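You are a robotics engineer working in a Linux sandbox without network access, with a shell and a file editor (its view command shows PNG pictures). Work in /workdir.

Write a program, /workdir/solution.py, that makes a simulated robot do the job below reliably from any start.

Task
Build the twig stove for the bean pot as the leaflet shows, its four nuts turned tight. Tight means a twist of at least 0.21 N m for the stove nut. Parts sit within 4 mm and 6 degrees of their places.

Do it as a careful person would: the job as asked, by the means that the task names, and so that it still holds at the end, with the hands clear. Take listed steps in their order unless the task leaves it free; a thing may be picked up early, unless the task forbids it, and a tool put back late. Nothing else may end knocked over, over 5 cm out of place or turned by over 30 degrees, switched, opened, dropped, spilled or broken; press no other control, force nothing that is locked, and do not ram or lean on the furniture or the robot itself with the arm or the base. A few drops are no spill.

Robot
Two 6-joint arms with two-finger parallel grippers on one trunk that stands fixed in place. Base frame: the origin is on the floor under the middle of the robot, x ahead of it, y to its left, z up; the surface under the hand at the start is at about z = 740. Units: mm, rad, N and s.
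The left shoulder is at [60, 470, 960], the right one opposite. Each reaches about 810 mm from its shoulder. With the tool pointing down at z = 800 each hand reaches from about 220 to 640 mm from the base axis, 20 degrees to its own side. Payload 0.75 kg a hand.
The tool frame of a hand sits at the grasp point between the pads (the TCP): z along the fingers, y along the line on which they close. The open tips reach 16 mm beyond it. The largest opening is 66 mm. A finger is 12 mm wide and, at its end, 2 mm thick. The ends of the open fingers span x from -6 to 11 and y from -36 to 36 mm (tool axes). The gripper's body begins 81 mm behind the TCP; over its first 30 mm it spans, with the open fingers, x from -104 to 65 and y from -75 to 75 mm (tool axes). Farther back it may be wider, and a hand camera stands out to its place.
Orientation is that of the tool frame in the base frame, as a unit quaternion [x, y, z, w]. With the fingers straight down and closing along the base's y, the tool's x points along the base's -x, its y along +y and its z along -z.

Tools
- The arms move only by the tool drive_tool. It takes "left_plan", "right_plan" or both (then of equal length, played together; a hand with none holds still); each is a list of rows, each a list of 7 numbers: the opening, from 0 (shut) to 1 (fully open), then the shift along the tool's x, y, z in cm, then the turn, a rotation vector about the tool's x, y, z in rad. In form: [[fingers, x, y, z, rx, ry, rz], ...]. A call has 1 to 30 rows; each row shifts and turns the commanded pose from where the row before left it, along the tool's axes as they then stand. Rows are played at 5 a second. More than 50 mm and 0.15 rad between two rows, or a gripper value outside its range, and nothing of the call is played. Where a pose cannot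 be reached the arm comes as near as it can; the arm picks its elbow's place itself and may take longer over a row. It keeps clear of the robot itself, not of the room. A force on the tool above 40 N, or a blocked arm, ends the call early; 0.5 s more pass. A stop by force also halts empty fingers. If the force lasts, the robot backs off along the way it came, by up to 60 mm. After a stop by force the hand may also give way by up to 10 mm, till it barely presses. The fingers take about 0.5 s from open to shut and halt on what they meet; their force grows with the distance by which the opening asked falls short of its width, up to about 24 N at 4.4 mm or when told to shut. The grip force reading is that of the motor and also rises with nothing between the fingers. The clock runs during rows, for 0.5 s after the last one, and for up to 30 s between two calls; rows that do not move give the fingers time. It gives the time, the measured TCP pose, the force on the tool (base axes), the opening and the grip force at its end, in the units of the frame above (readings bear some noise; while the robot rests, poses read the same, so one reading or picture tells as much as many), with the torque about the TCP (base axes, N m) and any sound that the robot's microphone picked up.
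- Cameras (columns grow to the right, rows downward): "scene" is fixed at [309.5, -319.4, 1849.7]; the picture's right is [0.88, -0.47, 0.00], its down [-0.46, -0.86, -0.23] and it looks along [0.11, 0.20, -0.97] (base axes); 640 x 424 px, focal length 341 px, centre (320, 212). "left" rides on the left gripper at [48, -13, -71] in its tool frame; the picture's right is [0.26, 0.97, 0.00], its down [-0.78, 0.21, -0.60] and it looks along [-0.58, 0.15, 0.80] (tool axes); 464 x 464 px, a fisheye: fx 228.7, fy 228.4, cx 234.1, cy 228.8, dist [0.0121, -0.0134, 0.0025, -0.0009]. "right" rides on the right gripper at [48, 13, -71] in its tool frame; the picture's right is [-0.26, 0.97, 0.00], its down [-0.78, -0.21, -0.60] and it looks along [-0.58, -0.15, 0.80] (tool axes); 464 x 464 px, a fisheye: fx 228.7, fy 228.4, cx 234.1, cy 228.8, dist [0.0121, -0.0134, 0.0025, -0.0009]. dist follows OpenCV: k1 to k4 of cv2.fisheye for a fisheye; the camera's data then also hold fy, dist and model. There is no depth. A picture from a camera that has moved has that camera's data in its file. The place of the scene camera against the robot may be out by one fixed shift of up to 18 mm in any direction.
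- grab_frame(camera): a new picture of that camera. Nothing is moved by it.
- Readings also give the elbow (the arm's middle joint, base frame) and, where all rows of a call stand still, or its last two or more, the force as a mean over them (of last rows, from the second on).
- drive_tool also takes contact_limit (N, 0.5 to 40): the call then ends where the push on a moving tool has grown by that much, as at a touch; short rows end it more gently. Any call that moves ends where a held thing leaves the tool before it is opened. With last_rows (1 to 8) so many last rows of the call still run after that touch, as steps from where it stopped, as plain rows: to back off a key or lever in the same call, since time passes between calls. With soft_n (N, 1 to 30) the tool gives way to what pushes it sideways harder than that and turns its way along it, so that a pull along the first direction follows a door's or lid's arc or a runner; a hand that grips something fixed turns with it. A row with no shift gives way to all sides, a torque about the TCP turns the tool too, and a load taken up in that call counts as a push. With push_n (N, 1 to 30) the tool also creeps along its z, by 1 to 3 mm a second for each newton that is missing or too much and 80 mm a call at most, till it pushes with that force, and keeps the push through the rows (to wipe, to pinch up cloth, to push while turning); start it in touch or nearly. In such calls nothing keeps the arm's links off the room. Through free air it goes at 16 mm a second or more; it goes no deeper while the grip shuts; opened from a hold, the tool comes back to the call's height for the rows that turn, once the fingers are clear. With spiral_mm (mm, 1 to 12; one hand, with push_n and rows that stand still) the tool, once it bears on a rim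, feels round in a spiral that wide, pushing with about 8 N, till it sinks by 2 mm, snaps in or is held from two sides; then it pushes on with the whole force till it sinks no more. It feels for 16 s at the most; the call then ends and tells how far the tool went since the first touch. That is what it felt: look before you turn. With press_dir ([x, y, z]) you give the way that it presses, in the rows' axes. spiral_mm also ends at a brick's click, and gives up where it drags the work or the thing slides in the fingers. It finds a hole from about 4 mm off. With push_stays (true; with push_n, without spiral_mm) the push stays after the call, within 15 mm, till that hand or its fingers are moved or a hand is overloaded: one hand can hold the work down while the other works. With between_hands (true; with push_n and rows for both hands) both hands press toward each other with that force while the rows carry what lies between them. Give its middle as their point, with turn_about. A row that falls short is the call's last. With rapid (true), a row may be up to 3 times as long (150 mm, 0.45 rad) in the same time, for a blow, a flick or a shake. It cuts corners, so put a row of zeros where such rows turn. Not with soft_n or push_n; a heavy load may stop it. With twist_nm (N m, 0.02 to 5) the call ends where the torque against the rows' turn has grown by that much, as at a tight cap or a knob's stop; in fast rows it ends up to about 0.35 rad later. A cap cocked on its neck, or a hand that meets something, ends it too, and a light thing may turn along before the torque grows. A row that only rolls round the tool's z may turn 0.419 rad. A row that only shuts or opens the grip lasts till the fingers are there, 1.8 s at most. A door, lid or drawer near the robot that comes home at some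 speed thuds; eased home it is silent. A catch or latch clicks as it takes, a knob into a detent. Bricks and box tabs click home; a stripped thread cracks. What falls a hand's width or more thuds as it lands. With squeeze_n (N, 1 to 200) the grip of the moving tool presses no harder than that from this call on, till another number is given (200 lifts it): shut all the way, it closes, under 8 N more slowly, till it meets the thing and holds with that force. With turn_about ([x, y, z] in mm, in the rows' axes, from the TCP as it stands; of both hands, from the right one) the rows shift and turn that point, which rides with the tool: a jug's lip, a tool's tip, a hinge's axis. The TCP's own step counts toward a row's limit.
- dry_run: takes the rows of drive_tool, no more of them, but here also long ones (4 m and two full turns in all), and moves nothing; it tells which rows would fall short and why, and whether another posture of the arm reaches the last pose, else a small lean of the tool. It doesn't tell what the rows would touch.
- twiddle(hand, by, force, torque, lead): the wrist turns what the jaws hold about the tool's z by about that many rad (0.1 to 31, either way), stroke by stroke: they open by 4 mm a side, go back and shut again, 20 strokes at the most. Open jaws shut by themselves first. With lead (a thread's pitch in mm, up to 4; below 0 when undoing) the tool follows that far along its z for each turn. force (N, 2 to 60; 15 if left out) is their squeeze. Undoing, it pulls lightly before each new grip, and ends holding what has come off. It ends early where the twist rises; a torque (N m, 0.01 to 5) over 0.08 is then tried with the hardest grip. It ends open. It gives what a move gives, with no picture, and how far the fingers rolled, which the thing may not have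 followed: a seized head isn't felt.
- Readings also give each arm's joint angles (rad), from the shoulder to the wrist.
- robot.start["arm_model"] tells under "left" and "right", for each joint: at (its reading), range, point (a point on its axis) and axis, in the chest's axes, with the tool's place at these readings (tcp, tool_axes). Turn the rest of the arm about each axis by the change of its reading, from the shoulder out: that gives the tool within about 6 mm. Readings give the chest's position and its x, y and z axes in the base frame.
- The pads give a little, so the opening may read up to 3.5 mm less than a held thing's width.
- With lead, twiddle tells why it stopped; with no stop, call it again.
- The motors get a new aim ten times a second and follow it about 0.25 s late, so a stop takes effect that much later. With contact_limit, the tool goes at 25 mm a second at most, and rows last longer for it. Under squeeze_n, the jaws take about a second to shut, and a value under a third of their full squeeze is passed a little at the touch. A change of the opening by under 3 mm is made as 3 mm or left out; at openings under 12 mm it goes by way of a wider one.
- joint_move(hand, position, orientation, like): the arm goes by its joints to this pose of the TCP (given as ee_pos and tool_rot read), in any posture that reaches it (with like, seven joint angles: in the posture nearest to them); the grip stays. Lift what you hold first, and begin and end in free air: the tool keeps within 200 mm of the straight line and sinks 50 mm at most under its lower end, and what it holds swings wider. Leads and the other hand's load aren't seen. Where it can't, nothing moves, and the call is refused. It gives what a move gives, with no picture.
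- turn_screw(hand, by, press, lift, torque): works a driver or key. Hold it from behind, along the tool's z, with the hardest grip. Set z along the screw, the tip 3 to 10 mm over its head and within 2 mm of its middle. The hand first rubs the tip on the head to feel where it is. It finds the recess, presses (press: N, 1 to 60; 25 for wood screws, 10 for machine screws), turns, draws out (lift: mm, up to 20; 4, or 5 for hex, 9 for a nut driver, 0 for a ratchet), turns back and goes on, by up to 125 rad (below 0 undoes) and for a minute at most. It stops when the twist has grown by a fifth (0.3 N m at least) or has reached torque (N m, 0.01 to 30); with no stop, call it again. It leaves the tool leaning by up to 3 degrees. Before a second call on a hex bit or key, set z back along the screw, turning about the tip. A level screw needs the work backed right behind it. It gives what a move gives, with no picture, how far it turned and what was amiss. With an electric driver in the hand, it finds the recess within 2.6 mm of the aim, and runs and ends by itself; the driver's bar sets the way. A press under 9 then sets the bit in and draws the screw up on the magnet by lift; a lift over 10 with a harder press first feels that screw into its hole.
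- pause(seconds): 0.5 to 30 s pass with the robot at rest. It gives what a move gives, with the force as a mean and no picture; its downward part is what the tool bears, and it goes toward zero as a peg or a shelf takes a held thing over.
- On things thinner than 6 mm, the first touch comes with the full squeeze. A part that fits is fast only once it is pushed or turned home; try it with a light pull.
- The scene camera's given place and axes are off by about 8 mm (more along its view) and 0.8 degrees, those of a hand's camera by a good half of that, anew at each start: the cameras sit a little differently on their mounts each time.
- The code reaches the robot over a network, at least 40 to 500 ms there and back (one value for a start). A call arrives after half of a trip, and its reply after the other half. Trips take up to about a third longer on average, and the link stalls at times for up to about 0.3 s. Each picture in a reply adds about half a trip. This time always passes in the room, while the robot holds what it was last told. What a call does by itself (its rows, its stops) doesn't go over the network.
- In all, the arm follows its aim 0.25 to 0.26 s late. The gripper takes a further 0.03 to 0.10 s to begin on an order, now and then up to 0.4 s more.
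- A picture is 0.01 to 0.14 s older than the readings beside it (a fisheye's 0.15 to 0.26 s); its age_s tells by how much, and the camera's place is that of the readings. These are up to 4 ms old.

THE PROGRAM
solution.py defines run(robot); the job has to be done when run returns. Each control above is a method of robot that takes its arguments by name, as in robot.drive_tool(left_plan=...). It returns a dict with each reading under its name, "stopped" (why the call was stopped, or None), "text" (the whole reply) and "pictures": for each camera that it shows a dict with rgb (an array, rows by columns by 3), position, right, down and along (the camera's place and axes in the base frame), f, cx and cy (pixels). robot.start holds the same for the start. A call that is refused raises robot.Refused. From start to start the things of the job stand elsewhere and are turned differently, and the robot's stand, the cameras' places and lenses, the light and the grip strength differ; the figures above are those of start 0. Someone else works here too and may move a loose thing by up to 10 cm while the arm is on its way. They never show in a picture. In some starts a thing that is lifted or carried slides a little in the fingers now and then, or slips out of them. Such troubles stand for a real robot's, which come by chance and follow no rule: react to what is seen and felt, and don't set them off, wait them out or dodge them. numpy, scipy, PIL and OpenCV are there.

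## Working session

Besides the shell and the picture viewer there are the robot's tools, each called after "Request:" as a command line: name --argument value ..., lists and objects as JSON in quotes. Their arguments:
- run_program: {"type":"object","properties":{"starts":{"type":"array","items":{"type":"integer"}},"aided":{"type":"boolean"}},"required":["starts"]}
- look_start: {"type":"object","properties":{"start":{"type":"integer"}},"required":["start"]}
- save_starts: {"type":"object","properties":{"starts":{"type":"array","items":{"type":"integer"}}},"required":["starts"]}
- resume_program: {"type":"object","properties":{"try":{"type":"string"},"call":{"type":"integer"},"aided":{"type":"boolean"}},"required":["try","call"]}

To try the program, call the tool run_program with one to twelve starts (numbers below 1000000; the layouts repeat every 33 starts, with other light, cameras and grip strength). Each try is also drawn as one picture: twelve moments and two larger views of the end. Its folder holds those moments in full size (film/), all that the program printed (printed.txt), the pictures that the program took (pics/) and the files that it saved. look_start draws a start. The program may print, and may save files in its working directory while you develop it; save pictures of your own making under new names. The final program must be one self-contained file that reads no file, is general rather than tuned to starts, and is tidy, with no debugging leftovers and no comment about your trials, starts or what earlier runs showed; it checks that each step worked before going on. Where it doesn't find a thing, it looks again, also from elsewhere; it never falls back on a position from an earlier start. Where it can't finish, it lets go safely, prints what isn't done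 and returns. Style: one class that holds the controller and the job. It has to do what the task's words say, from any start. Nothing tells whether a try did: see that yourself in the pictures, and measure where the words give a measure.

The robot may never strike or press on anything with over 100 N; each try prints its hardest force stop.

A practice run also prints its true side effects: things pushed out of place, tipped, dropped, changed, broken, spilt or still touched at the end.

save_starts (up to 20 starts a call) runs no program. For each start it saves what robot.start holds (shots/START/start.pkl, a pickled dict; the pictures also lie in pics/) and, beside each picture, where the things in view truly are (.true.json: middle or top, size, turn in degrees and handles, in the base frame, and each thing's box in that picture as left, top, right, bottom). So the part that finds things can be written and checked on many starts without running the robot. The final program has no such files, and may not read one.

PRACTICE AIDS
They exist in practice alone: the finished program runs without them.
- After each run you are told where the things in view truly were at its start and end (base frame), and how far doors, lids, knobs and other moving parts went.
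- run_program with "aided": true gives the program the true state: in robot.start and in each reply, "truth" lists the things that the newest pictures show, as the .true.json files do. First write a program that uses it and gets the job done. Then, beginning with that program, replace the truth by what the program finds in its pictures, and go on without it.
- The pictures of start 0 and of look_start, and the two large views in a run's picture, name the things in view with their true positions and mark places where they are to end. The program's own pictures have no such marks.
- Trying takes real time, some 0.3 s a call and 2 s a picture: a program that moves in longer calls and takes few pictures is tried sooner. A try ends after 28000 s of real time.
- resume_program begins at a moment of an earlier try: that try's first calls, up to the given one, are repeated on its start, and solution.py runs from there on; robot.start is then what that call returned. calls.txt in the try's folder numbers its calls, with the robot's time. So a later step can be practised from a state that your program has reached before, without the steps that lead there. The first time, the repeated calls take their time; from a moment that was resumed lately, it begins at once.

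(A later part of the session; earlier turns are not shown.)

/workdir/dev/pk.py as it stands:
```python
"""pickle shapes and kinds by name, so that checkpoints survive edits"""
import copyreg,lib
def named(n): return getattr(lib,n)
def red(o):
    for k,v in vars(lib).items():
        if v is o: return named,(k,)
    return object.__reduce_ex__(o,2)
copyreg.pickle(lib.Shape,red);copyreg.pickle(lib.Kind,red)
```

```bash
cd /workdir/dev; cat src/c_parts.py
```

```text
# ------------------------------------------------------------------------------------- parts

def mirrored(boxes):
    """The boxes and their mirror images to the left and right."""
    return [(x0, x1, side * y0, side * y1, z0, z1) for x0, x1, y0, y1, z0, z1 in boxes for side in SIDES]


def all_round(boxes):
    """The boxes and their copies on the other three sides of a square."""
    result = list(boxes)
    for _ in range(3):
        boxes = [(-y0, -y1, x0, x1, z0, z1) for x0, x1, y0, y1, z0, z1 in boxes]
        result += boxes
    return result


SIDES = (-1, 1)
TABLE, BOARD_TOP = 740.0, 752.0
STUDS = [(75 * x, 75 * y) for x in SIDES for y in SIDES]
BAR_PITCH = 13.33
FEET = [(x, 75 * side, 0) for x in (-122, 75) for side in SIDES]
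REST_HOLES = [(61, 0), (0, 61), (-61, 0), (0, -61)]
VENT_PITCH, VENT_HEIGHT = 14.5, 89
VENTS = [((VENT_PITCH * index, 1.6 * side, VENT_HEIGHT), Y, 2.7) for index in range(-3, 4) for side in SIDES]

BRICK_RACKS, WALL_RACKS = (-130, -178, -226), (-273, -313, -353, -393)
STRIP_HOLES = (-135, -185, -235, -285, -339, -381)

SLAB_AND_STRIP = [(-160, 160, -425, 425, -12, 0), (-100, -70, -401, -115, 0, 16)]
BOARD = Shape(
    SLAB_AND_STRIP
    + [(30, 120, y + 2.3 * side, y + 8.1 * side, 0, 19) for y in WALL_RACKS for side in SIDES]
    + [(50, 110, y + 10.8 * side, y + 16.2 * side, 0, 11) for y in BRICK_RACKS for side in SIDES],
    bores=[(-85, y, 4.5, 0.3, 16) for y in STRIP_HOLES])
BASE = Shape(
    [(-134.3, 87, -87.2, 87.2, 10.5, 20.1), (69.5, 72, -47, 47, 20, 30.2)]
    + mirrored([(-47, 47, 69.5, 72, 20, 30.2), (46, 72, 44.4, 47, 20, 30.2),
                (44.4, 47, 46, 72, 20, 30.2), (-47, -44.4, 46, 72, 20, 30.2)])
    + all_round([(46, 48.5, -48.5, 48.5, 20, 30.2), (68.2, 82, 68.2, 82, 20, 120)]
                + mirrored([(60.5, 75, 69.5, 72.6, 20, 119), (60.5, 75, 77.5, 80.5, 20, 119)])),
    [(x, y, 3, 120, 139) for x, y in STUDS] + [(-113.2, 21 * side, 9, 20, 33.8) for side in SIDES],
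    [(-113.2, 21 * side, 4.5, 20.1, 33.8) for side in SIDES])
PAN = Shape([(-44, 44, -44, 44, 0, 2)] + all_round([(42, 44, -44, 44, 0, 22)]))
GRATE = Shape([(-44, 44, BAR_PITCH * index - 4, BAR_PITCH * index + 4, 8, 13.2) for index in range(-3, 4)]
              + [(33 * side, 44 * side, -44, 44, 8, 13.2) for side in SIDES] + [(-17.7, 17.7, -3.6, 3.6, 13, 29)]
              + all_round([(33, 40, 33, 40, 0, 8)]))
BRICK = Shape([(-43, 43, -9, 9, 0, 86)])
WALL = Shape([(-67, 67, -1.6, 1.6, 0, 99)], rings=VENTS)
FRONT = Shape([(-67, 67, -1.6, 1.6, 0, 31), (-67, 67, -1.6, 1.6, 79.3, 99)]
              + [(34 * side, 67 * side, -1.6, 1.6, 0, 99) for side in SIDES], rings=VENTS)
TOP = Shape([(-87, 87, -87, 87, 0, 3)], [(0, 0, 42.1, 3, 19)],
            [(0, 0, 39, 0, 19)] + [(x, y, 4.5, 0, 3) for x, y in STUDS] + [(x, y, 4.8, 0, 3) for x, y in REST_HOLES])
NUT = Shape(rods=[(0, 0, 8, 0, 3.8), (0, 0, 13.8, 3.8, 15)], bores=[(0, 0, 3.7, 0, 15)], step=0.8)
REST = Shape(rods=[(0, 0, 3.6, 0, 13), (0, 0, 9.5, 13, 41), (0, 0, 7.2, 41, 45)], rounded=(40.9, 44.9), step=0.8)
BAR = Shape([(-28.9, 28.9, -6, 6, 23.7, 36)],
            [(21 * side, 0, *leg) for side in SIDES for leg in ((2.9, 0.3, 4), (3.4, 4, 23.7))],
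            rounded=(3.9, 4.1), chamfered=True, step=1)
STOVE = Shape([(-135, 87, -87, 87, 0, 20), (-122, -104, -30, 30, 0, 34), (-89, 89, -89, 89, 0, 155)])
RACKED_BOXES = ([(37, 123, y - 9, y + 9, 0, 86) for y in BRICK_RACKS]
                + [(8, 142, y - 1.5, y + 1.5, 0, 99) for y in WALL_RACKS])
RACKED = Shape(RACKED_BOXES)
LAID_BOARD = Shape(SLAB_AND_STRIP + RACKED_BOXES + [(-27, 147, 241, 415, 10, 13)])
LEAFLET = Shape([(180 + 45 * step, 650, -40, 540, -12, 35 + 42 * step) for step in range(5)])
WALL_AND_SILL = Shape([(-300, 1000, -700, -615, 0, 1800), (-300, 1000, -700, -545, 1140, 1240)])
TABLE_TOP = Shape([(180, 1000, -900, 900, TABLE - 40, TABLE)])
STAND = Shape([(-200, 181, -650, 650, 775, 836)], [(60, 470 * side, 70, 836, 1000) for side in SIDES])
GRIPPER = Shape([(-25, 25, -78, 78, -100, -72), (25, 68, -30, 30, -95, -64), (-112, 0, -27, 27, -135, -94),
                 (-30, 30, -30, 30, -235, -100)])
PINCH = np.array([4.0, 0, 11])


def at(x, y, z, heading=0):
    return pose((x, y, z), rotation(Z * heading * DEG))


def leaning(tilt):
    """The pose of the tool that pinches the origin from above, leaning by so many degrees about its y axis."""
    return pose(turn=rotation(Y * tilt * DEG) @ DOWN) @ pose(-PINCH)


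def grips(pinches, tilts):
    """The tool's poses on a part, each with the width there and an effort.

    pinches: frames along whose y axis the fingers close, each with the width and an effort
    tilts: by how many degrees the hand may lean either way about that axis
    """
    return [(pinch @ leaning(tilt), width, strain) for pinch, width, strain in pinches
            for tilt in sorted({side * tilt for tilt in tilts for side in SIDES})]


def quarters(shape):
    """A slab's four frames in which one or another of its edges is the top, and the opposite one is at the origin."""
    length, _, height = np.ptp(shape.bounds, axis=0)
    return [pose(shape.middle, rotation(Y * index * np.pi / 2)) @ pose(-Z * size / 2)
            for index, size in enumerate((height, length, height, length))]


class Skew:
    """A pinch at an angle to a slab's faces, and then less deep, on the edge that is the top in the given quarter."""

    DEPTH, LESS = 13, 10

    def __init__(self, shape, quarter, angle):
        self.quarter, self.angle = quarter, angle
        self.corner = 2 * carry(inverse(quarter), shape.middle) + Y * np.sign(angle) * shape.bounds[1, 1]

    def extra(self, share=0.0):
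        """How much thicker the slab seems to the fingers, once it is raised by this share of the angle."""
        angle = (1 - share) * abs(self.angle)
        return self.DEPTH * np.tan(angle) + 2 * abs(self.corner[1]) * (1 / np.cos(angle) - 1)

    def rise(self, share):
        """The slab's turn about its foot, by this share of the angle."""
        return self.quarter @ turned(X * share * self.angle) @ inverse(self.quarter)

    def seeming(self, share=0.0):
        """How the slab then seems to lie to the fingers."""
        shift = self.LESS * bool(self.angle) * Z - np.sign(self.angle) * self.extra(share) / 2 * Y - self.corner
        turn = pose(self.corner, rotation(X * (1 - share) * self.angle))
        return self.rise(share) @ self.quarter @ turn @ pose(shift) @ inverse(self.quarter)


class Kind:
    """What all parts of one sort have in common.

    folds: in how many turns about its z axis the part is the same; None if it is round
    seats: its places on the base; those of the nuts and the rests are on the top
    racks: the places on the board that are made for it
    leans: the turns (degrees) by which it may be tipped when it lies about
    poises: the leans (degrees) in which it may be laid down on the way
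    holds: the grips by which it can be taken
    gape: the room to leave at each finger
    entry, fall: those of its seats
    weight: in N, where it is enough to make the arm sag
    """

    def __init__(self, name, shape, folds, seats, racks, leans, poises, holds, gape, entry, fall=0, weight=0):
        self.name, self.shape, self.seats, self.racks = name, shape, seats, racks
        self.gape, self.entry, self.fall, self.weight = gape, entry, fall, weight
        self.round, self.small = folds is None, shape.radius < 50
        self.folds = spins(folds or 20)
        self.stances = [stance for lean in [0 * X, *leans] for stance in self._stances(lean, 24 if self.small else 48)]
        self.poises = [stance for lean in poises for stance in self._stances(lean * X, 8 if self.small else 12)]
        self.grips, self.widths, self.strains = map(np.array, zip(*holds))

    def squared(self, frame):
        """The same pose; a round part's is turned about its axis so that its y axis is level."""
        return frame @ turned(Z * np.arctan2(frame[2, 1], frame[2, 0])) if self.round else frame

    def flat(self, frame):
        """The pose, tipped about the part's middle so that it stands or lies flat."""
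        up = frame[2, :3]
        axes = np.array([Z, unit(up * [1, 1, 0])]) if self.round else np.eye(3)
        nearest = max([*axes, *-axes], key=lambda axis: axis @ up)
        return frame @ pose(self.shape.middle) @ turned(np.cross(nearest, up)) @ pose(-self.shape.middle)

    def _stances(self, lean, headings):
        """The part, tipped like this, with its middle over the origin and its foot on the ground, in all headings."""
        frame = turned(lean * DEG) @ pose(-self.shape.middle)
        frames = spins(headings) @ raised(frame, -carry(frame, self.shape.creases[0])[:, 2].min())
        return frames if norm(lean) % 180 else frames[:len(frames) // len(self.folds)]


ALL_TILTS = range(0, 151, 10)
LEANS = [lean * X for lean in range(18, 181, 18)]
EDGE_GRIPS = grips([(at(x, 0, 82), 2.6, abs(x) / 75) for x in range(-30, 31, 15)]
                   + [(quarter @ at(x, 0, z), 2.6, 4 + abs(x) / 40) for x in range(-24, 25, 8)
                      for quarter, z in zip(quarters(WALL)[1:], (117, 82, 117))], range(0, 55, 6))
PANS = Kind("ash pan", PAN, 4, [at(0, 0, 20)], [at(95, 165, 0)], [], [0],
            grips([(at(x, 43, 17, heading), 2, abs(x) / 60) for x in range(-24, 25, 12) for heading in (0, 180)],
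                  range(0, 49, 6)), gape=10, entry=10.2, fall=1)
GRATES = Kind("fire grate", GRATE, 2, [at(0, 0, 34)], [at(-30, 165, 0)], [12 * X, 12 * Y], [0],
              grips([(at(x, 0, 24), 7.2, abs(x) / 45) for x in (-9, 0, 9)] + [(at(0, 0, 24, 90), 35.4, 0.4)],
                    range(0, 49, 4)), gape=11, entry=8)
BRICKS = Kind("fire brick", BRICK, 2, [at(59, 0, 20, 90), at(0, 59, 20), at(0, -59, 20)],
              [at(80, y, 0) for y in BRICK_RACKS], LEANS[:5], [0],
              grips([(at(x, 0, 69), 18, abs(x) / 67) for x in (-26, -14, 0, 14, 26)], range(0, 55, 6)),
              gape=7, entry=10.2)
WALLS = Kind("stove wall", WALL, 2, [at(75, 0, 20, 90), at(0, 75, 20), at(0, -75, 20)],
             [at(75, y, 0) for y in WALL_RACKS[1:]], LEANS, [], EDGE_GRIPS, gape=8, entry=99, fall=13)
FRONTS = Kind("stove front", FRONT, 2, [at(-75, 0, 20, 90)],
              [at(75, WALL_RACKS[0], 0)], LEANS, [], EDGE_GRIPS, gape=8, entry=99, fall=7)
TOPS = Kind("stove top", TOP, 4, [at(0, 0, 120)], [at(60, 328, 10)], [], [0],
            grips([(at(0, 0, 0, around) @ at(0, 40.5, 11.5, heading), 3.3, 0)
                   for around in (0, 30, 60) for heading in (0, 180)], range(0, 41, 8)), gape=9, entry=19, weight=7)
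NUTS = Kind("stove nut", NUT, None, [at(x, y, 3) for x, y in STUDS], [], [22 * X, 45 * X, 68 * X, 90 * X, 180 * X],
            [0, 90], grips([(at(0, 0, 11), 27, 0)], ALL_TILTS), gape=9, entry=16, fall=8)
RESTS = Kind("pot rest", REST, None, [at(x, y, -10) for x, y in REST_HOLES],
             [at(-85, y, 3) for y in STRIP_HOLES[:4]], [70 * X, 90 * X, 180 * X], [90],
             grips([(at(0, 0, 33), 19, 0)], ALL_TILTS), gape=10, entry=13, fall=1)
BARS = Kind("twig bar", BAR, 2, [at(-113.2, 0, 20, 90)], [at(-85, np.mean(STRIP_HOLES[4:]), 0, 90)],
            [17 * Y, 65 * X, 90 * X, 115 * X, 180 * X], [90],
            grips([(at(0, 0, 31), 11.8, 0), (at(0, 0, 31, 90), 57.4, 0.2)]
                  + [(at(0, 0, 30) @ turned(side * 90 * DEG * X), 12.2, 0) for side in SIDES], ALL_TILTS)
            + grips([(at(21, 0, 9, heading) @ pose(turn=DOWN), 6.8, 4) for heading in range(0, 360, 30)],
                    range(0, 81, 10)), gape=10, entry=13.8, fall=1)
BASE_HOLDS = [(at(-113.2, 21 * side, 28), 18, 18) for side in SIDES] + [(at(70.7, 10 * side, 27, 90), 2, 2.5) for side in SIDES]
BASE_GRIPS = [(np.array([pinch @ fold @ leaning(tilt) for fold in spins(folds) for tilt in range(-30, 31, 6)]), width)
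              for pinch, folds, width in BASE_HOLDS]
SHEETS, SLABS = [WALLS, FRONTS], [BRICKS, WALLS, FRONTS]
PAINTS = {WALLS: [(-7, 7, 0), (-8, 24, -16)], FRONTS: [(2.4, -2.4, 0)]}
STEPS = [PANS, GRATES, BRICKS, WALLS, FRONTS, TOPS, NUTS, RESTS, BARS]
```

```bash
cd /workdir/dev; cat src/e_arm.py; sed -n '/^class Place/,$p' src/b_shape.py
```

```text
# -------------------------------------------------------------------------------------- arms

class Hand:
    """The gripper at a given opening, in the tool frame."""

    EDGES = [((8.52, 0.97, 19.14), (19.09, 24.47, -34.31), 40), ((-0.9, 0.02, 17.08), (-24.04, 6.25, -48.32), 40),
             ((9.31, 0.04, 16.88), (-0.9, 0.02, 17.08), 8), ((9.31, 0.04, 16.88), (19.18, 6.14, -37.4), 20),
             ((2.65, 1.92, -0.66), (-15.69, 6.91, -52.02), 25), ((2.65, 1.92, -0.66), (10.57, 5.89, -40.8), 20)]
    SCREWS = [(12.45, 8.07, -61.2), (0.57, 7.9, -61.22), (-11.19, 7.68, -61.25)]
    TIP = np.array([(9.3, 0, 17), (9.3, 2, 17), (-1, 0, 17), (-1, 2, 17)])
    KNEE = np.array([(19.5, 6, -38), (19.5, 25.5, -37), (-21, 5.5, -38), (-21, 25.5, -37)])
    ROOT = np.array([(x, y, z) for x in (-26, 19.5) for y in (6.5, 26.5) for z in (-50, -80)])
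    BULGE = np.array([(18 + 11 * np.cos(angle), y, -48.5 + 11 * np.sin(angle))
                      for angle in np.linspace(-2, 2, 11) for y in (6.3, 26.5)])

    def __init__(self, opening):
        self.opening = opening

    def both(self, points):
        return [(points + Y * self.opening / 2) * [1, side, 1] for side in SIDES]

    def outline(self, eye):
        """The edges of the fingers that show to the hand's own camera."""
        points, runs = [], []
        for start, end, count in self.EDGES:
            points.append(start + np.linspace(0.04, 0.9, count)[:, None] * np.subtract(end, start))
            runs.append(np.tile(np.subtract(end, start) / count, (count, 1)))
        outward = np.array([rotation(Y * index * np.pi / 4)[0] for index in range(8)])
        for screw in self.SCREWS:
            points.append(screw + 0.9 * outward)
            runs.append(np.cross(Y, outward))
        runs = np.vstack(runs)
        return np.vstack(self.both(np.vstack(points))), np.vstack([runs * [1, side, 1] for side in SIDES])

    def hides(self, points, eye):
        return np.zeros(len(points), bool)

    def pieces(self):
        """Corners of convex pieces that cover the fingers."""
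        pieces = (np.vstack([self.TIP, self.KNEE]), np.vstack([self.KNEE, self.ROOT]), self.BULGE)
        return [finger for piece in pieces for finger in self.both(piece)]

    def fingers(self):
        """The fingers as a stack of boxes."""
        layers = [self.TIP + share * (self.KNEE - self.TIP) for share in (0, 0.1, 0.2, 0.35, 0.5, 0.75, 1)]
        pieces = [np.vstack(pair) for pair in zip(layers, layers[1:] + [np.vstack([self.ROOT, self.BULGE])])]
        return Shape([np.c_[finger.min(0), finger.max(0)] for piece in pieces for finger in self.both(piece)])

    def balls(self, camera_side):
        """Balls (x, y, z, radius) that cover the fingers, the gripper's body, the camera and the wrist."""
        balls = []
        for share in (0, 0.07, 0.15, 0.25, 0.38, 0.54, 0.74, 1):
            corners = self.TIP + share * (self.KNEE - self.TIP)
            radius = (corners[1, 1] - corners[0, 1]) / 2
            row = np.linspace(corners[:2].mean(0) - 0.7 * radius * X, corners[2:].mean(0) + 0.7 * radius * X, 3)
            balls += [(*centre, radius) for centre in np.vstack(self.both(row - Z))]
        balls += [(*centre, 16) for centre in np.vstack(self.both(np.array([(-14, 16, -58), (16, 16, -54)])))]
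        balls += [(x, y, -87, 15) for x in (-12, 10) for y in np.linspace(-64, 64, 9)]
        balls += [(55, 15 * camera_side, -79, 15), (34, 12 * camera_side, -85, 10)]
        balls += [(x, y, z, 15) for x, z in ((-48, -122), (-76, -119), (-98, -109)) for y in (-12, 12)]
        balls += [(0, 0, -115, 30)] + [(0, 0, z, 45) for z in (-150, -180, -210)]
        return np.array(balls)


class Arm:
    """One arm: its geometry, what has been learnt of its errors, and its latest readings.

    The six joints are waist, shoulder, elbow, forearm roll, wrist pitch and wrist roll. To get them
    to their `target`, their `command` allows for sag and runs ahead by a `lead` against friction.
    `trim` shifts the tool's goals by as much as it still misses them.
    """

    UPPER, CRANK, FORE, HAND = 305.85, 0.19595, 300.0, 199.8
    LOW = np.array([-2.4, -0.21, 0.36, -2.9, 0.3, -2.95])
    HIGH = np.array([2.4, 1.19, 2.8, 2.9, 2.16, 2.95])
    MOUNT = pose((48.3, 12.9, -70.6), Rotation.from_matrix(
        [[-0.25668, -0.77553, -0.57677], [0.9665, -0.20576, -0.15345], [0.00033, -0.59684, 0.80236]]).as_matrix())
    LINK = Shape(rods=[(0, 0, 45, -40, 300)])
    ERROR_SPREAD = np.array([0.02, 0.03, 0.03, 0.04, 0.04, 0.08, 0.015, 0.015, 0.015, 0.015])

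    def __init__(self, side):
        self.side = side
        self.sign = 1 if side == "right" else -1
        self.signs = np.array([self.sign, 1, 1, self.sign, 1, self.sign])
        self.shoulder = np.array([60, -470 * self.sign, 960.0])
        self.mount = np.diag([1, self.sign, 1, 1]) @ self.MOUNT @ np.diag([self.sign, 1, 1, 1])
        self.errors = np.zeros(10)
        self.joints = self.target = self.lead = self.command = np.zeros(6)
        self.trim = self.force = np.zeros(3)
        self.twist = 0.0
        self.width = self.opening = 66.0
        self.load = self.grip = self.hold = None
        self.home, self.parked = pose((355, -455 * self.sign, 965), DOWN), True
        self.elbow_room = np.inf

    def links(self, joints):
        """The frames of the six joints and of the tool, by the drawings."""
        frame, frames = pose(self.shoulder), []
        reaches = (0, 0, self.UPPER, self.FORE, 0, 0)
        for axis, reach, angle in zip((Z, Y, Y, Z, Y, Z), reaches, joints + self.CRANK * np.array([0, 1, -1, 0, 0, 0])):
            frame = frame @ pose(Z * reach, rotation(axis * angle))
            frames.append(frame)
        return frames + [frame @ pose(Z * self.HAND)]

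    def jacobian(self, joints, point=(0, 0, 0)):
        """How a point of the tool shifts, and the tool turns, with each joint."""
        *frames, tool = self.links(joints)
        axes = np.array([frame[:3, column] for frame, column in zip(frames, (2, 1, 1, 2, 1, 2))])
        return np.hstack([np.cross(axes, carry(tool, point) - np.array(frames)[:, :3, 3]), axes]).T

    def burden(self, joints):
        """Roughly how hard the arm's weight turns each joint, in parts of the most that it can."""
        _, shoulder, elbow, roll, pitch, _ = joints.T
        level, steep = np.sin(shoulder + elbow), np.cos(shoulder + elbow)
        on_elbow = level + 0.3 * (steep * np.sin(pitch) * np.cos(roll) + level * np.cos(pitch))
        return np.array([0 * level, 0.8 * np.sin(shoulder + self.CRANK) + 0.5 * on_elbow, on_elbow,
                         -level * np.sin(pitch) * np.sin(roll),
                         level * np.cos(pitch) * np.cos(roll) + steep * np.sin(pitch), 0 * level]).T

    def bend(self, joints):
        """By how much the joints truly stand beyond their readings."""
        return self.errors[:6] + np.r_[0, self.errors[6:], 0] * self.burden(joints)

    def tool_at(self, joints):
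        return self.links(joints + self.bend(joints))[-1]

    @property
    def tool(self):
        return self.tool_at(self.joints)

    def tools_at(self, path):
        return np.array([self.tool_at(joints) for joints in path])

    def bulk(self):
        """The arm, its hand and its load as things that can be in the way."""
        _, upper, fore, *_, tool = self.links(self.joints + self.bend(self.joints))
        return [Thing(self.LINK, upper), Thing(self.LINK, fore), Thing(GRIPPER, tool),
                Thing(Hand(self.width).fingers(), tool)] + [self.load] * bool(self.load)

    def balls(self):
        """Balls in the tool's frame that cover the hand, the gap between its fingers, and what it holds."""
        widest = max(self.width, self.opening)
        balls = np.unique(np.vstack([Hand(widest / part).balls(self.sign) for part in (1, 3)]), axis=0)
        if self.load:
            balls = np.vstack([balls, self.load.shape.balls @ self.hold.T + np.r_[self.hold[:3, 3], 0]])
        return balls

    def solve(self, tools):
        """The joint readings for one or more true poses of the tool; the elbow is straight if they are too far."""
        wrist = self.wrist(tools)
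        cosine = np.clip((norm(wrist) ** 2 - self.UPPER ** 2 - self.FORE ** 2) / (2 * self.UPPER * self.FORE), -1, 1)
        waist, elbow = np.arctan2(wrist[..., 1], wrist[..., 0]), np.arccos(cosine)
        shoulder = (np.arctan2(norm(wrist[..., :2]), wrist[..., 2])
                    - np.arctan2(self.FORE * np.sin(elbow), self.UPPER + self.FORE * cosine))
        rest = Rotation.from_euler("zy", -np.stack([waist, shoulder + elbow], -1)).as_matrix() @ tools[..., :3, :3]
        true = np.stack([waist, shoulder - self.CRANK, elbow + self.CRANK, np.arctan2(rest[..., 1, 2], rest[..., 0, 2]),
                         np.arccos(np.clip(rest[..., 2, 2], -1, 1)), np.arctan2(rest[..., 2, 1], -rest[..., 2, 0])], -1)
        return true - self.bend(true - self.bend(true))

    def wrist(self, tools):
        return tools[..., :3, 3] - self.HAND * tools[..., :3, 2] - self.shoulder

    def leaned(self, tool):
        """This pose of the tool; at the end of the reach, leaned back about the load's foot or the fingertips."""
        pivot, axis = pose(carry(tool, self.hold[:3, 3] if self.load else PINCH)), unit(np.cross(self.wrist(tool), Z))
        tools = np.array([pivot @ turned(axis * angle * DEG) @ inverse(pivot) @ tool for angle in np.linspace(0, 5, 21)])
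        _, shoulder, elbow, *_ = self.solve(tools[:-1]).T
        return tools[np.sum((shoulder > 1.15) | (elbow < 0.52))]

    def rise(self, joints, height):
        """The joints' way straight up to this height; it bends inward rather than straighten the elbow."""
        tool = self.tool_at(joints)
        climb = height - tool[2, 3]
        if climb < 1:
            return [joints]
        tools = np.array([raised(tool, step) for step in np.linspace(0, climb, int(climb / 20) + 2)[1:]])
        wrists, reach = self.wrist(tools), max(592, norm(self.wrist(tool)))
        excess = norm(wrists[:, :2]) - np.sqrt(reach ** 2 - wrists[:, 2] ** 2)
        tools[:, :2, 3] -= unit(wrists[:, :2]) * np.maximum(excess, 0)[:, None]
        return [joints, *np.clip(self.solve(tools), self.LOW + 0.04, self.HIGH - 0.04)]

    def leeway(self, joints):
        """How far the joints are from the nearest of their limits, or from taking the elbow to the wall."""
        outward = -self.sign * np.sin(joints[..., 0]) * (100 + self.UPPER * np.sin(joints[..., 1] + self.CRANK))
        limits = np.minimum((joints - self.LOW) * [1, 1, 0.45, 1, 1, 1], self.HIGH - joints).min(-1)
        return np.minimum(limits, (self.elbow_room - outward) / 150)

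    def sag(self, joints):
        """How far each joint's command has to stand off to bear the weight of the arm and its load."""
        loaded = 4e-6 * self.load.kind.weight * self.jacobian(joints)[2] if self.load else 0
        return loaded - np.array([0, 0.02, 0.007, 0.005, 0.005, 0]) * self.burden(joints)

    def slack(self, joints):
        """How far each joint's command has to run ahead to overcome its friction."""
        return (np.array([2.5, 5, 4, 3, 4, 1.5]) + np.array([0, 10, 4, 2, 2, 0]) * np.abs(self.burden(joints))) / 1000

    def read(self, reply):
        """Takes in the readings; the tool's position is read more finely than the joints."""
        joints = np.delete(reply[f"{self.side}_joint angles"], 2) * self.signs
        miss = reply[f"{self.side}_ee_pos"] - self.links(joints)[-1][:3, 3]
        joints = joints + np.linalg.pinv(self.jacobian(joints)[:3]) @ miss
        self.joints, self.width = joints, reply[f"{self.side}_width"]
        self.force = np.array(reply[f"{self.side}_ft_force"])
        self.twist = reply[f"{self.side}_torque"][2]
        if self.load:
            self.load.pose = self.tool @ self.hold

    def overload(self, joints, weight, point):
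        """By how much the arm and a weight at this point are a greater burden than the shoulder can lift."""
        return self.burden(joints)[..., 1] + weight * norm((point - self.shoulder)[:2]) / 7000 - 1.62

    def eased(self, joints):
        """These joint angles; but while the shoulder can't lift, other joints stand in for its short moves upward."""
        if not self.load or self.overload(self.joints, self.load.kind.weight, self.load.middle) < 0:
            return joints
        lack = np.clip(self.joints[1] - joints[1], 0, 0.04)
        motion = self.jacobian(joints, self.hold[:3, 3])[:3]
        waist, elbow, pitch = -lack * np.linalg.solve(motion[:, ::2], motion[:, 1])
        return joints + [waist, max(lack - 0.015, 0), elbow, 0, pitch, 0]

    def row(self, before, after):
        """The shift (cm) and the turn of the tool from one command to another."""
        return to_change(inverse(self.links(before)[-1]) @ self.links(after)[-1]) / [10, 10, 10, 1, 1, 1]

    def commands(self, path):
        """Moves the target along the path, and gives the commands that make the joints follow it."""
        result = []
        for joints in path:
            slack = self.slack(joints)
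            self.target, self.lead = joints, np.clip(self.lead + 4 * (joints - self.target), -slack, slack)
            result.append(np.clip(self.eased(joints) + self.sag(joints) + self.lead, self.LOW, self.HIGH))
        return result


class Place:
    """Where a part can be put: a pose on the base, the top or the board.

    entry: the height over it at which the part begins to be guided
    fall: the height over it at which the part is let go
    onward: the effort of getting the part from here to its seat
    """

    def __init__(self, host, frame, entry=0.0, fall=0.0, onward=np.inf):
        self.host, self.frame, self.entry, self.fall, self.onward = host, frame, entry, fall, onward

    @property
    def pose(self):
        return self.host.pose @ self.frame

    @property
    def up(self):
        return self.host.pose[:3, 2]

    def over(self, frames, height):
        return raised(frames, height, self.up)

    def bears_out(self, match):
        """Whether a match begun here shows a part that is here; one that has gone deep in can't be far off."""
        return match.share > 0.48 and match.surprise < 20 + self.entry / 2

    def guides(self, part):
        """Whether the part is so far in that it would slide home."""
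        offset = carry(inverse(self.pose), part.pose[:3, 3])
        return norm(offset[:2]) < 7 and offset[2] < self.entry / 2

    def has(self, part):
        """Whether the part sits here; a nut may still be up on its stud."""
        seen = inverse(self.pose) @ part.pose
        askew = min(norm(rotation_vector(seen @ fold)) for fold in part.kind.folds)
        return (norm(seen[:2, 3]) < 3.5 and -3.5 < seen[2, 3] < max(3.5, 1.2 * self.fall)
                and askew < (12 if part.kind.round else 4) * DEG)


def screened(points, eye, things):
    """Which of the points the things hide from the eye."""
    hidden = np.zeros(len(points), bool)
    for thing in things:
        back = inverse(thing.pose)
        hidden |= thing.shape.hides(carry(back, points), carry(back, eye), 0.7)
    return hidden


def clearance(frames, balls, things, most=30.0):
    """For each frame, the least gap between the things and the balls that ride in that frame."""
    centres = carry_all(frames, balls[:, :3])
    radii = np.broadcast_to(balls[:, 3], centres.shape[:2])
    gaps = np.full(radii.shape, most)
    for thing in things:
        near = norm(centres - thing.middle) < thing.shape.radius + radii + gaps
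        local = carry(inverse(thing.pose), centres[near])
        close = norm(local - np.clip(local, *thing.shape.bounds)) <= np.maximum(radii[near] + gaps[near], 0)
        near[near] = close
        gaps[near] = np.minimum(gaps[near], thing.shape.distance(local[close]) - radii[near])
    return gaps.min(1)


def gap_at(point, things):
    return min(thing.shape.distance(carry(inverse(thing.pose), [point]))[0] for thing in things)
```

```bash
cd /workdir/dev; cat src/g_robot.py src/h_find.py
```

```text
# --------------------------------------------------------------------------------- the robot

VIEW_TURNS = np.array([rotation(lean * DEG * spin[:3, 0]) @ roll[:3, :3] @ DOWN
                       for lean, count in ((0, 1), (15, 8), (30, 8)) for spin in spins(count) for roll in spins(18)])
SURVEY = {"left": [(20, 30), (-60, 0), (80, 150), (60, 380), (-100, 420), (-140, 260), (-140, 90)],
          "right": [(20, -30), (-70, 0), (150, -130), (165, -290), (110, -430), (-80, -440), (-20, -260),
                    (-150, -300), (-150, -100)]}
RELAY_EFFORT = 3.0
TIGHT = 0.21


class Setback(Exception):
    """A step did not work out and has to be tried afresh."""


class StoveBuilder:
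    """The robot's controller and the job."""

    def __init__(self, robot):
        self.robot = robot
        self.left, self.right = self.arms = Arm("left"), Arm("right")
        self.fixtures = [Thing(TABLE_TOP, pose()), Thing(STAND, pose())]
        self.board = self.base = None
        self.parts = []
        self.step = self.in_work = None
        self.setbacks = 0
        self.random = np.random.default_rng(0)
        self.read(robot.start)
        for arm in self.arms:
            if "pictures" not in robot.start or arm.side not in robot.start["pictures"]: break #DEV
            self.find_mount(arm)

    def things(self, *but):
        """All that is known to stand about, but for these things and for what the hands hold."""
        left_out = [*but, self.left.load, self.right.load]
        return [thing for thing in self.fixtures + self.parts if thing not in left_out]

    def other(self, arm):
        return self.left if arm is self.right else self.right

    # ---- moving

    def read(self, reply):
        for arm in self.arms:
            arm.read(reply)
        return reply

    def swing(self, arm, joints):
        """Moves by the joints, after which the arm's command is known exactly."""
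        arm.command, = arm.commands([joints])
        tool = arm.links(arm.command)[-1]
        self.read(self.robot.joint_move(
            hand=arm.side, position=tool[:3, 3].tolist(), orientation=Rotation.from_matrix(tool[:3, :3]).as_quat().tolist(),
            like=np.insert(arm.command * arm.signs, 2, 0).tolist()))

    def play(self, arm, path, rest=0, **options):
        """Takes the joints along a path, one point of it a row, and adds `rest` rows that stand still.

        Tells whether the move was ended by a twist that the options set as its limit.
        """
        whole = [arm.command]
        for command in arm.commands(list(path) + [path[-1]] * rest):
            size = norm(arm.row(whole[-1], command).reshape(2, 3) / [[4.8], [0.145]]).max()
            whole += list(np.linspace(whole[-1], command, 2 + int(size / (3 if "rapid" in options else 1)))[1:])
        for first in range(0, len(whole) - 1, 30):
            commands = whole[first:first + 31]
            rows = [[float(arm.opening / 66), *arm.row(*pair).tolist()] for pair in zip(commands, commands[1:])]
            reply = self.robot.drive_tool(**{f"{arm.side}_plan": rows}, **options)
            arm.command = commands[-1]
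            self.read(reply)
            if reply["stopped"] or "out of reach" in reply["text"]:
                arm.target, arm.command = arm.joints, arm.joints + arm.sag(arm.joints) + arm.lead
                if "torque grew" in reply["text"]:
                    return True
                raise Setback(reply["stopped"] or "a pose was out of reach")
        return False

    @staticmethod
    def pace(arm, corners, stride):
        """Joint readings along a path with these corners, up to `stride` mm apart, with gentle ends."""
        fine = np.vstack([np.linspace(a, b, 8, endpoint=False) for a, b in zip(corners, corners[1:])] + [corners[-1]])
        tools = np.array([arm.links(joints)[-1] for joints in fine])
        shifts = norm(np.diff(tools[:, :3, 3], axis=0))
        turns = norm(np.diff(tools[:, :3, :3], axis=0).reshape(-1, 9)) / 2 ** 0.5
        lengths = np.r_[0, np.cumsum(np.max([shifts, 350 * turns, 200 * np.abs(np.diff(fine, axis=0)).max(1)], 0) + 1e-9)]
        count = int(np.ceil(lengths[-1] / stride))
        steps = np.r_[0.3, 0.7, np.ones(count - 1), 0.7, 0.3] if count > 1 else np.ones(1)
        marks = np.cumsum(steps) / steps.sum() * lengths[-1]
        return np.array([np.interp(marks, lengths, column) for column in fine.T]).T

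    def slide(self, arm, goal, stride=12, rest=0, **options):
        """Moves the tool along a straight line."""
        corners = arm.solve(between(arm.tool_at(arm.target), arm.leaned(pose(arm.trim) @ goal), np.linspace(0, 1, 6)))
        if (arm.leeway(corners[1:]) < -0.08).any():
            raise Setback("a straight move would leave the arm's reach")
        self.play(arm, self.pace(arm, corners, stride), rest, **options)

    def settle(self, arm, goal, point, within, stride=6, tries=4):
        """Slides to the goal, and trims the way till the given point of the tool is within so much of its place."""
        for count in range(tries):
            self.slide(arm, goal, stride)
            miss = carry(goal, point) - carry(arm.tool, point)
            self.note('settle', miss) #DEV
            if miss[2] < -4 and arm.force[2] > 18:
                raise Setback("the hand has met something")
            if norm(miss / within) < 1:
                break
            arm.trim = np.clip(arm.trim + 0.6 * miss, -9, 9)

    def set_fingers(self, arm, opening):
        arm.opening = opening
        self.play(arm, [arm.target])

    def route(self, arm, goal, things):
        """The legs up, across and down of the lowest clear way to these joint readings; it may bend toward the robot."""
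        balls = arm.balls()
        lowest = min(arm.tool[2, 3], arm.tool_at(goal)[2, 3])
        ways = itertools.product(np.arange(lowest, max(lowest + 1, 1100), 20), (0, 60, 130))
        ends = arm.tools_at([arm.rise(joints, 1000)[-1] for joints in (arm.target, goal)])
        room = min(14, clearance(ends, balls, things).min() - 2)
        for height, detour in sorted(ways, key=sum):
            up, down = arm.rise(arm.target, height), arm.rise(goal, height)[::-1]
            midway = (up[-1] + down[0]) / 2
            if detour:
                midway = np.clip(arm.solve(pose(-detour * X) @ arm.tool_at(midway)), arm.LOW + 0.04, arm.HIGH - 0.04)
            across = [up[-1], midway, down[0]]
            if clearance(arm.tools_at(self.pace(arm, across, 15)), balls, things).min() > room:
                return up, across, down
        raise Setback("there is no clear way for the hand")

    def fly(self, arm, tool, opening=None, rest=1):
        """Takes the tool to a pose over the top of everything."""
        other = self.other(arm)
        arm.opening = arm.opening if opening is None else opening
        legs = self.route(arm, arm.solve(arm.leaned(tool)), self.things() + ([] if other.parked else other.bulk()))
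        path = np.vstack([self.pace(arm, leg, stride) for leg, stride in zip(legs, (30, 42, 25)) if len(leg) > 1])
        arm.parked = False
        self.play(arm, path, rest)
        arm.trim = np.clip(0.5 * (arm.tool_at(arm.target) - arm.tool)[:3, 3], -5, 5)

    def travel(self, arm, tool, opening=None):
        """Takes the tool to a pose, after the other arm has made way."""
        self.park(self.other(arm))
        self.swing(arm, arm.target)
        self.fly(arm, tool, opening)

    def park(self, arm):
        if not arm.parked:
            self.fly(arm, arm.home, rest=0)
            arm.parked = True

    # ---- seeing

    def grab(self, camera):
        return Picture(self.robot.grab_frame(camera=camera)["pictures"][camera])

    def look(self, arm):
        """A new picture from the arm's camera, with its fingers masked."""
        picture = self.grab(arm.side)
        picture.arm, picture.joints, picture.frame = arm, arm.joints, arm.tool @ arm.mount
        for piece in Hand(arm.width).pieces():
            picture.clear &= ~picture.patch(carry(inverse(arm.mount), piece))
        self.keep(picture) #DEV
        return picture

    def viewpoint(self, arm, target, distance, slant, screens, obstacles, shunned, floor, face=0 * X):
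        """The cost and the tool's pose of the best view of the target, at about this distance and slant.

        The view is to be from another side than the shunned points, and along the normal of the face, if there is one.
        """
        turns = np.tile(VIEW_TURNS, (4, 1, 1))
        stretch = np.repeat([1, 1.25, 1.6, 2.2], len(VIEW_TURNS))
        sights = turns @ arm.mount[:3, :3] @ unit(Z - 0.38 * Y)
        eyes = target - distance * stretch[:, None] * sights
        tools = poses(eyes - turns @ arm.mount[:3, 3], turns)
        joints = arm.solve(tools)
        costs = (4 * stretch + 4 * np.abs(np.arccos(-sights[:, 2]) - slant) + 0.4 * norm(joints - arm.joints)
                 + 10 * screened(eyes, target, screens) + self.random.random(len(eyes)) - 12 * np.abs(sights @ face))
        for point in shunned:
            costs += 4 * np.exp(-(norm(sights - unit(target - point)) / 0.5) ** 2)
        order = np.argsort(costs)
        order = order[(arm.leeway(joints[order]) > 0.1) & (tools[order, 2, 3] > floor)]
        for some in np.array_split(order, len(order) // 40 + 1):
            free = some[clearance(tools[some], arm.balls(), obstacles) > 24]
            if len(free):
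                return costs[free[0]], tools[free[0]]
        return np.inf, None

    def find_mount(self, arm):
        """Learns where the camera sits from how it shows the open fingers."""
        picture = Picture(self.robot.start["pictures"][arm.side])
        picture.frame = pose()
        match = Fit([picture], Hand(arm.width), inverse(arm.mount), doubt(4.5, 0.3, arm.mount)).best(8)
        arm.mount = inverse(match.pose)

    def overview(self):
        """Finds the board and the base roughly with the scene camera; the arms move if they hide them."""
        for waist in (0.0, 0.5, 0.9, 0.25):
            for arm in self.arms[::-1]:
                self.swing(arm, arm.solve(arm.home) + waist * arm.sign * np.eye(6)[0])
            scene, robot = self.grab("scene"), self.fixtures + self.left.bulk() + self.right.bulk()
            stances = [pose(Z * BOARD_TOP, rotation(Z * angle * DEG)) for angle in range(-10, 11, 2)]
            guesses = scan([scene], LAID_BOARD, stances, grid(280, 620, -300, 200, 6), most=300)[:3]
            board = max((Fit([scene], LAID_BOARD, guess, doubt(5, (0.3, 0.3, 1.5)), robot[1:]).best()
                         for _, guess in guesses), key=merit)
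            guesses = scan([scene], BASE, spins(72), carry(board.pose, grid(-130, 200, -200, 200, 6)), most=200)[:6]
            base = max((Fit([scene], BASE, guess, doubt(4, (1, 1, 3)), robot[1:]).best(2)
                        for _, guess in guesses), key=merit)
            in_view = base.length * norm(scene.eye - base.pose[:3, 3]) / scene.focal[0]
            self.note('overview', board.share, base.share, in_view) #DEV
            if min(board.share, base.share) > 0.5 and in_view > 1500:
                level = upright(board.pose, BOARD_TOP)
                self.board = Thing(BOARD, level)
                self.base = Thing(BASE, upright(level @ inverse(board.pose) @ base.pose, BOARD_TOP))
                return
        raise Setback("the board and the base were not found")

    def survey(self):
        """Pictures of all of the board and of the table around it."""
        pictures = []
        for arm in self.arms:
            taken = []
            for x, y in SURVEY[arm.side]:
                target = carry(self.board.pose, (x, y, 15))
                _, tool = self.viewpoint(arm, target, 255, 15 * DEG, [], self.things(), [each.eye for each in taken], 940)
                if tool is not None:
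                    self.travel(arm, tool, 66)
                    taken.append(self.look(arm))
            self.park(arm)
            pictures += taken
        return pictures

    def calibrate(self, pictures):
        """Learns the arms' errors, and the poses of the base and the board."""
        marks = [self.base, self.board, Thing(TOP, self.board.pose @ pose((60, 328, 10)))]
        spreads = [doubt(4, (1.5, 2, 1)), doubt(0.4, 0.1), doubt((3, 3, 0.4), (0.1, 0.1, 1))]
        calibration = Calibration(self.arms, marks, spreads, doubt((15, 15, 0), (0, 0, 1), self.board.pose))

        def seek(picture, mark):
            return picture, mark, calibration.seek(picture, mark, marks + [Thing(RACKED, self.board.pose)])

        for arm in self.arms:
            own = [picture for picture in pictures if picture.arm is arm]
            first = max((seek(picture, self.base) for picture in own[:3]), key=lambda sighting: sighting[2].merit)
            calibration.learn(*first)
            for picture, mark in itertools.product(own, marks):
                if (picture, mark) != first[:2]:
                    calibration.learn(*seek(picture, mark))
        for picture in pictures:
            picture.frame = picture.arm.tool_at(picture.joints) @ picture.arm.mount
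        self.say('calibrated', len(calibration.misses), np.sort(calibration.misses)[-3:].astype(int)) #DEV

    def get_bearings(self):
        """Learns where the cameras, the arms and all things of the job are."""
        self.fixtures, self.parts = self.fixtures[:2], []
        self.overview()
        leaflet = Thing(LEAFLET, self.board.pose @ pose((-15, -15, 0)))
        aside = min(self.board.pose[1, 3], -18)
        self.right.elbow_room = 20 - aside
        self.fixtures += [self.board, self.base, leaflet, Thing(WALL_AND_SILL, pose(Y * aside))]
        pictures = self.survey()
        self.checkpoint('surveyed') #DEV
        self.calibrate(pictures)
        leaflet.pose = self.board.pose
        self.search([kind for kind in STEPS for _ in kind.seats], pictures, 2)

    def screens(self, picture, thing):
        """What may hide the thing in a hand camera's picture."""
        things = [*self.things(), *self.other(picture.arm).bulk(), picture.arm.load]
        return [other for other in things if other not in (thing, None) and other.shape is not TABLE_TOP]

    def locate(self, picture, thing, guess, spread, *others):
        """Matches a thing near a guess of its pose; or more widely around other guesses, if it fits clearly better."""
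        screens = self.screens(picture, thing)
        match = Fit([picture], thing.shape, guess, spread, screens).best()
        if match.share < 0.6 + 0.2 * self.setbacks and match.length and others:
            wide = [Fit([picture], thing.shape, each, 8 * spread, screens).best(6) for each in others]
            self.note('    wide', match.share, max(wide, key=merit).share, show(inverse(guess) @ max(wide, key=merit).pose)) #DEV
            match = max((each for each in wide if each.share > match.share + 0.1 and each.length > 0.6 * match.length),
                        key=merit, default=match)
        self.mark(picture, thing.shape, match) #DEV
        return match

    def drift(self, picture, mark):
        """The match of a large thing, which shows how far the camera is from where the arm has it."""
        eye = pose(carry(inverse(mark.pose), picture.eye))
        spread = doubt((2.3, 2.3, 0.2), (0.3, 0.3, 0.45), eye) if mark is self.board else doubt(2.3, 0.45, eye)
        match = self.locate(picture, mark, mark.pose, spread, mark.pose)
        self.note('drift', match.share, match.length, match.surprise, show(inverse(mark.pose) @ match.pose)) #DEV
        return match

    def steady(self, picture, mark):
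        """The picture, with its camera's pose corrected by a large thing, if enough of that shows."""
        match = self.drift(picture, mark)
        if match.length > 500 and match.share > 0.43:
            picture.frame = mark.pose @ inverse(match.pose) @ picture.frame
        return picture

    def view(self, target, distance, shunned=(), slant=20):
        """A list with one picture of the target, by the free hand that sees it best; empty if neither does."""
        views = [(*self.viewpoint(arm, target, distance, slant * DEG, self.things(), self.things(), shunned, 830), arm)
                 for arm in self.arms if not arm.load]
        _, tool, arm = min(views, key=lambda each: each[0])
        if tool is None:
            return []
        self.travel(arm, tool, 66)
        return [self.steady(self.look(arm), self.board)]

    def two_views(self, target, distance):
        pictures = self.view(target, distance)
        return pictures + self.view(target, distance, [picture.eye for picture in pictures], 35)

    def search(self, kinds, pictures, rounds):
        """Finds such parts in the pictures, and goes on looking where they may be till none is lacking."""
        for count in range(rounds + 1):
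            search = Search(pictures, self.board, self.things())
            self.parts += search.find(kinds, max(0.54 - 0.03 * count, 0.45))
            kinds = search.wanted
            self.say('search', count, [kind.name for kind in kinds], np.round(search.leads[:2]).tolist()) #DEV
            if not kinds or count == rounds:
                break
            for target in search.leads[:2] + search.blind_spots(50 + 25 * count, 2 + count):
                near = [picture.eye for picture in pictures if norm(picture.eye - target) < 280]
                pictures = pictures + self.view(target, 200, near)

    def stove(self):
        return [part for part in self.parts if part.fitted] + [self.base]

    def shift_stove(self, change):
        for thing in self.stove():
            thing.pose = change @ thing.pose

    def off_stove(self, thing):
        return gap_at(thing.middle, [Thing(STOVE, self.base.pose)])

    def find_stove(self):
        """Measures the pose of the base and what is fitted to it anew; by the top, once that hides the base."""
        mark = next(thing for thing in self.stove() if thing.shape in (TOP, BASE))
        pictures, before = self.two_views(mark.middle, 260), mark.pose

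        def fit(guess):
            screens = [Thing(thing.shape, guess @ inverse(before) @ thing.pose) if thing.fitted else thing
                       for thing in self.things(mark) if thing.kind]
            return Fit(pictures, mark.shape, guess, doubt((4, 4, 1.5), (0.6, 0.6, 2.5)), screens).best()

        stances = [turned(Z * angle * DEG) @ pose(turn=before[:3, :3]) for angle in range(-40, 41, 2)]
        places = before[:3, 3] + grid(-112, 112, -112, 112, 4)
        guesses = scan(pictures, mark.shape, stances, places, most=150)[:3] if pictures else []
        match = max(map(fit, [before] + [guess for _, guess in guesses]), key=merit)
        self.say('base', match.share, match.length, show(inverse(before) @ match.pose)) #DEV
        if match.share < 0.35:
            raise Setback("the stove was not found again")
        self.shift_stove(match.pose @ inverse(before))

    def find_part(self, part):
        """Finds a part that may have slipped or been moved: in a seat, where it was, below there, else anywhere."""
        kind, others = part.kind, self.things(part)
        spot = np.r_[part.middle[:2], Search([], self.board, others).ground(part.middle[None]) + part.shape.middle[2]]
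        pictures = self.two_views(spot, 130 + 1.5 * part.shape.radius)

        def fit(guess, shift, turn):
            return Fit(pictures, part.shape, guess, doubt(shift, turn, pose(part.shape.middle)), others).best(8)

        search = Search(pictures, self.board, others)
        matches = [resting(pictures, kind, fit(part.pose, 5, 10 if kind.small else 4), others), search.identify(kind, spot)]
        match = max((each for each in matches if search.plausible(kind, each)), key=support, default=Match(part.pose))
        self.say('found', kind.name, match.share, match.length, show(inverse(part.pose) @ match.pose)) #DEV
        seat = min(self.vacant(kind), key=lambda place: norm((place.pose - part.pose)[:2, 3]))
        seated = fit(seat.pose, 1, 0.5) if norm((seat.pose - part.pose)[:2, 3]) < 20 else Match(seat.pose)
        self.note('    in seat', seated.share, seated.length, seated.surprise) #DEV
        if seat.bears_out(seated) and support(seated) > 0.6 * support(match):
            part.pose = seat.pose
        elif match.share > 0.5:
            part.pose = right_way_up(pictures, kind, match.pose, others)
        else:
            self.parts.remove(part)
            self.search([kind], pictures, 5)
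```

```bash
cd /workdir/dev; grep -n "SETBACK\|^.*move\|inserted\|found" ../runs/063_start124/log.txt | tail -32 | cut -c1-170; cat dv.py; cat stub_part.py
```

```text
937:[605 1216] * move stove nut 0.83 right 1 
978:[627 1255] * inserted stove nut 0 6.15 2.22
1092:[690 1443] * move stove nut 1.36 left 1 
1136:[714 1490] * inserted stove nut 0 10.2 1.29
1267:[785 1698] * move stove nut 1.44 left 1 
1307:[807 1738] * inserted stove nut 0 8.67 1.46
1370:[845 1868] * move pot rest 0.0 right 1 
1409:[866 1903] * inserted pot rest 0 0.44 0.59
1415:[869 1907] * move pot rest 0.24 right 1 
1453:[889 1939] * inserted pot rest 0 2.36 0.41
1459:[892 1944] * move pot rest 0.25 right 1 
1503:[916 1985] * inserted pot rest 0 -0.71 0.1
1509:[919 1990] * move pot rest 2.56 right 1 
1554:[943 2031] * inserted pot rest 0 2.6 1.05
1560:[946 2036] * move twig bar 0.67 right 1 
1574:[955 2057] SETBACK the twig bar can't be put down as it is held
1620:[974 2084] * inserted twig bar 0 1.05 1.17
1625:[977 2089] * move twig bar 1.11 right 1 
1648:[989 2115] SETBACK the twig bar has slid in the fingers
1843:[1075 2282] SETBACK the twig bar does not go into its place
1893:[1100 2333] * inserted twig bar 0 5.71 1.42
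1898:[1103 2338] * move twig bar 3.28 right 1 
1924:[1116 2366] SETBACK the twig bar has slid in the fingers
1984:[1145 2420] * inserted twig bar 0 0.36 0.91
1989:[1148 2424] * move twig bar 3.79 right 1 
2024:[1164 2458] SETBACK the stove is not where it was
2049:[1179 2496] SETBACK the twig bar has slid in the fingers
2054:[1182 2502] SETBACK the twig bar can't be put down as it is held
2059:[1185 2511] SETBACK the twig bar can't be put down as it is held
2064:[1188 2520] SETBACK the twig bar can't be put down as it is held
2069:[1191 2529] SETBACK the twig bar can't be put down as it is held
2071:[1191 2529] SETBACK the twig bar can't be put down as it is held
"""development wrapper: logging, checkpoints"""
import os
os.environ['OPENBLAS_NUM_THREADS']='1'
import pickle,time,sys,traceback
import numpy as np
np.set_printoptions(precision=2,suppress=True,linewidth=200)
from lib import *
import pk
class Tap:
    def __init__(s,robot): s._r=robot;s.start=robot.start;s.Refused=robot.Refused;s.n=0;s.last=robot.start;s.truth=robot.start.get('truth');s.f=open('replies.pkl','wb');s.data=None
    def __getattr__(s,k):
        def call(**kw):
            s.n+=1;r=getattr(s._r,k)(**kw)
            if 'left_ee_pos' in r: s.last=r
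            if r.get('truth'): s.truth=r['truth']
            if k=='grab_frame': s.data=list(r['pictures'].values())[0]
            pickle.dump((s.n,k,kw,{a:b for a,b in r.items() if a!='pictures'}),s.f);s.f.flush()
            return r
        return call
def extra(r):
    return ' / '.join(l for l in r['text'].split('\n') if not l.startswith(('time:','chest','left_','right_')) and 'joints allow' not in l)
class Dev(StoveBuilder):
    def __init__(s,robot):
        s._log=open('log.txt','w');s._np=0;os.makedirs('looks',exist_ok=True);s._mv=open('moves.pkl','wb');s._mk=open('marks.pkl','wb')
        super().__init__(Tap(robot))
    def note(s,*a):
        print('[%d %.0f]'%(s.robot.n,s.robot.last['time']),*[round(float(x),2) if isinstance(x,(float,np.floating)) else x for x in a],file=s._log,flush=True)
        if a[0]=='SETBACK':
            s._sb=getattr(s,'_sb',0)+1
            if s._sb>s.MOST: raise SystemExit('too many setbacks')
    MOST=7
    def say(s,*a): s.note('*',*a)
    def keep(s,p):
        p.n=s.robot.n
        pickle.dump(dict(data=s.robot.data,side=p.arm.side,joints=p.joints,width=p.arm.width,errors=p.arm.errors,mount=p.arm.mount,truth=s.robot.truth),open('looks/%04d.pkl'%s.robot.n,'wb'))
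    def mark(s,p,shape,m):
        pickle.dump((p.n,shape,inverse(p.frame)@m.pose,m.share),s._mk);s._mk.flush()
    def read(s,r):
        super().read(r)
        pickle.dump((s.robot.n,[(a.command,a.joints,a.lead,a.width,a.force) for a in s.arms]),s._mv);s._mv.flush()
        if s.robot.n and extra(r): s.note('TEXT',extra(r))
        return r
    def checkpoint(s,name):
        pickle.dump({k:v for k,v in s.__dict__.items() if k[0]!='_' and k!='robot'},open('ck_%d.pkl'%s.robot.n,'wb'));s.note('CHECKPOINT',name)
    def restore(s,path):
        s.__dict__.update(pickle.load(open('/workdir/runs/'+path,'rb')));s.robot.n=int(path.split('_')[-1][:-4]);s.read(s.robot.start)
        for a in s.arms:
            if not hasattr(a,'target'): a.target=a.joints;a.trim=np.zeros(3);a.lead=np.zeros(6)

    def go_on(s,upto=None):
        todo=[k for k in STEPS[:upto] for _ in range(len(k.seats)-sum(p.fitted for p in s.parts if p.kind is k))]
        print([k.name for k in s.assemble(todo)]);s.persist(s.finish,4)
import sys,time
sys.path.insert(0,'/workdir/dev')
from dv import *
import lib
lib.print=lambda *a:None
Dev.MOST=7
def run(robot):
    b=Dev(robot)
    try:
        b.get_bearings();b.checkpoint('searched');b.go_on(upto=5)
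    except SystemExit as x: print(x)
```

```bash
cd /workdir/dev; grep -h "gripped" ../runs/0[56]*/log.txt | awk '{print $4, $5}' | awk '{w=$2; n[w]++} END{for(k in n) print k, n[k]}' | sort -n | head -30; head -3 ../runs/063_start124/log.txt | cut -c1-200; grep -h gripped ../runs/063_start124/log.txt | tail -3
```

```text
2 57
2.5 1
2.6 229
3 26
3.3 33
6.8 1
7.2 36
11.8 2
12.2 9
18 265
19 151
27 161
35.4 18
57.4 35
[3 4] overview 0.79 0.68 4831.6
[55 104] CHECKPOINT surveyed
[55 104] * calibrated 37 [ 6  7 13]
[983 2099] gripped 57.1 57.4 0.0 27.2
[1110 2350] gripped 57.2 57.4 0.0 26.9
[1155 2437] gripped 57.2 57.4 0.0 27.1
```

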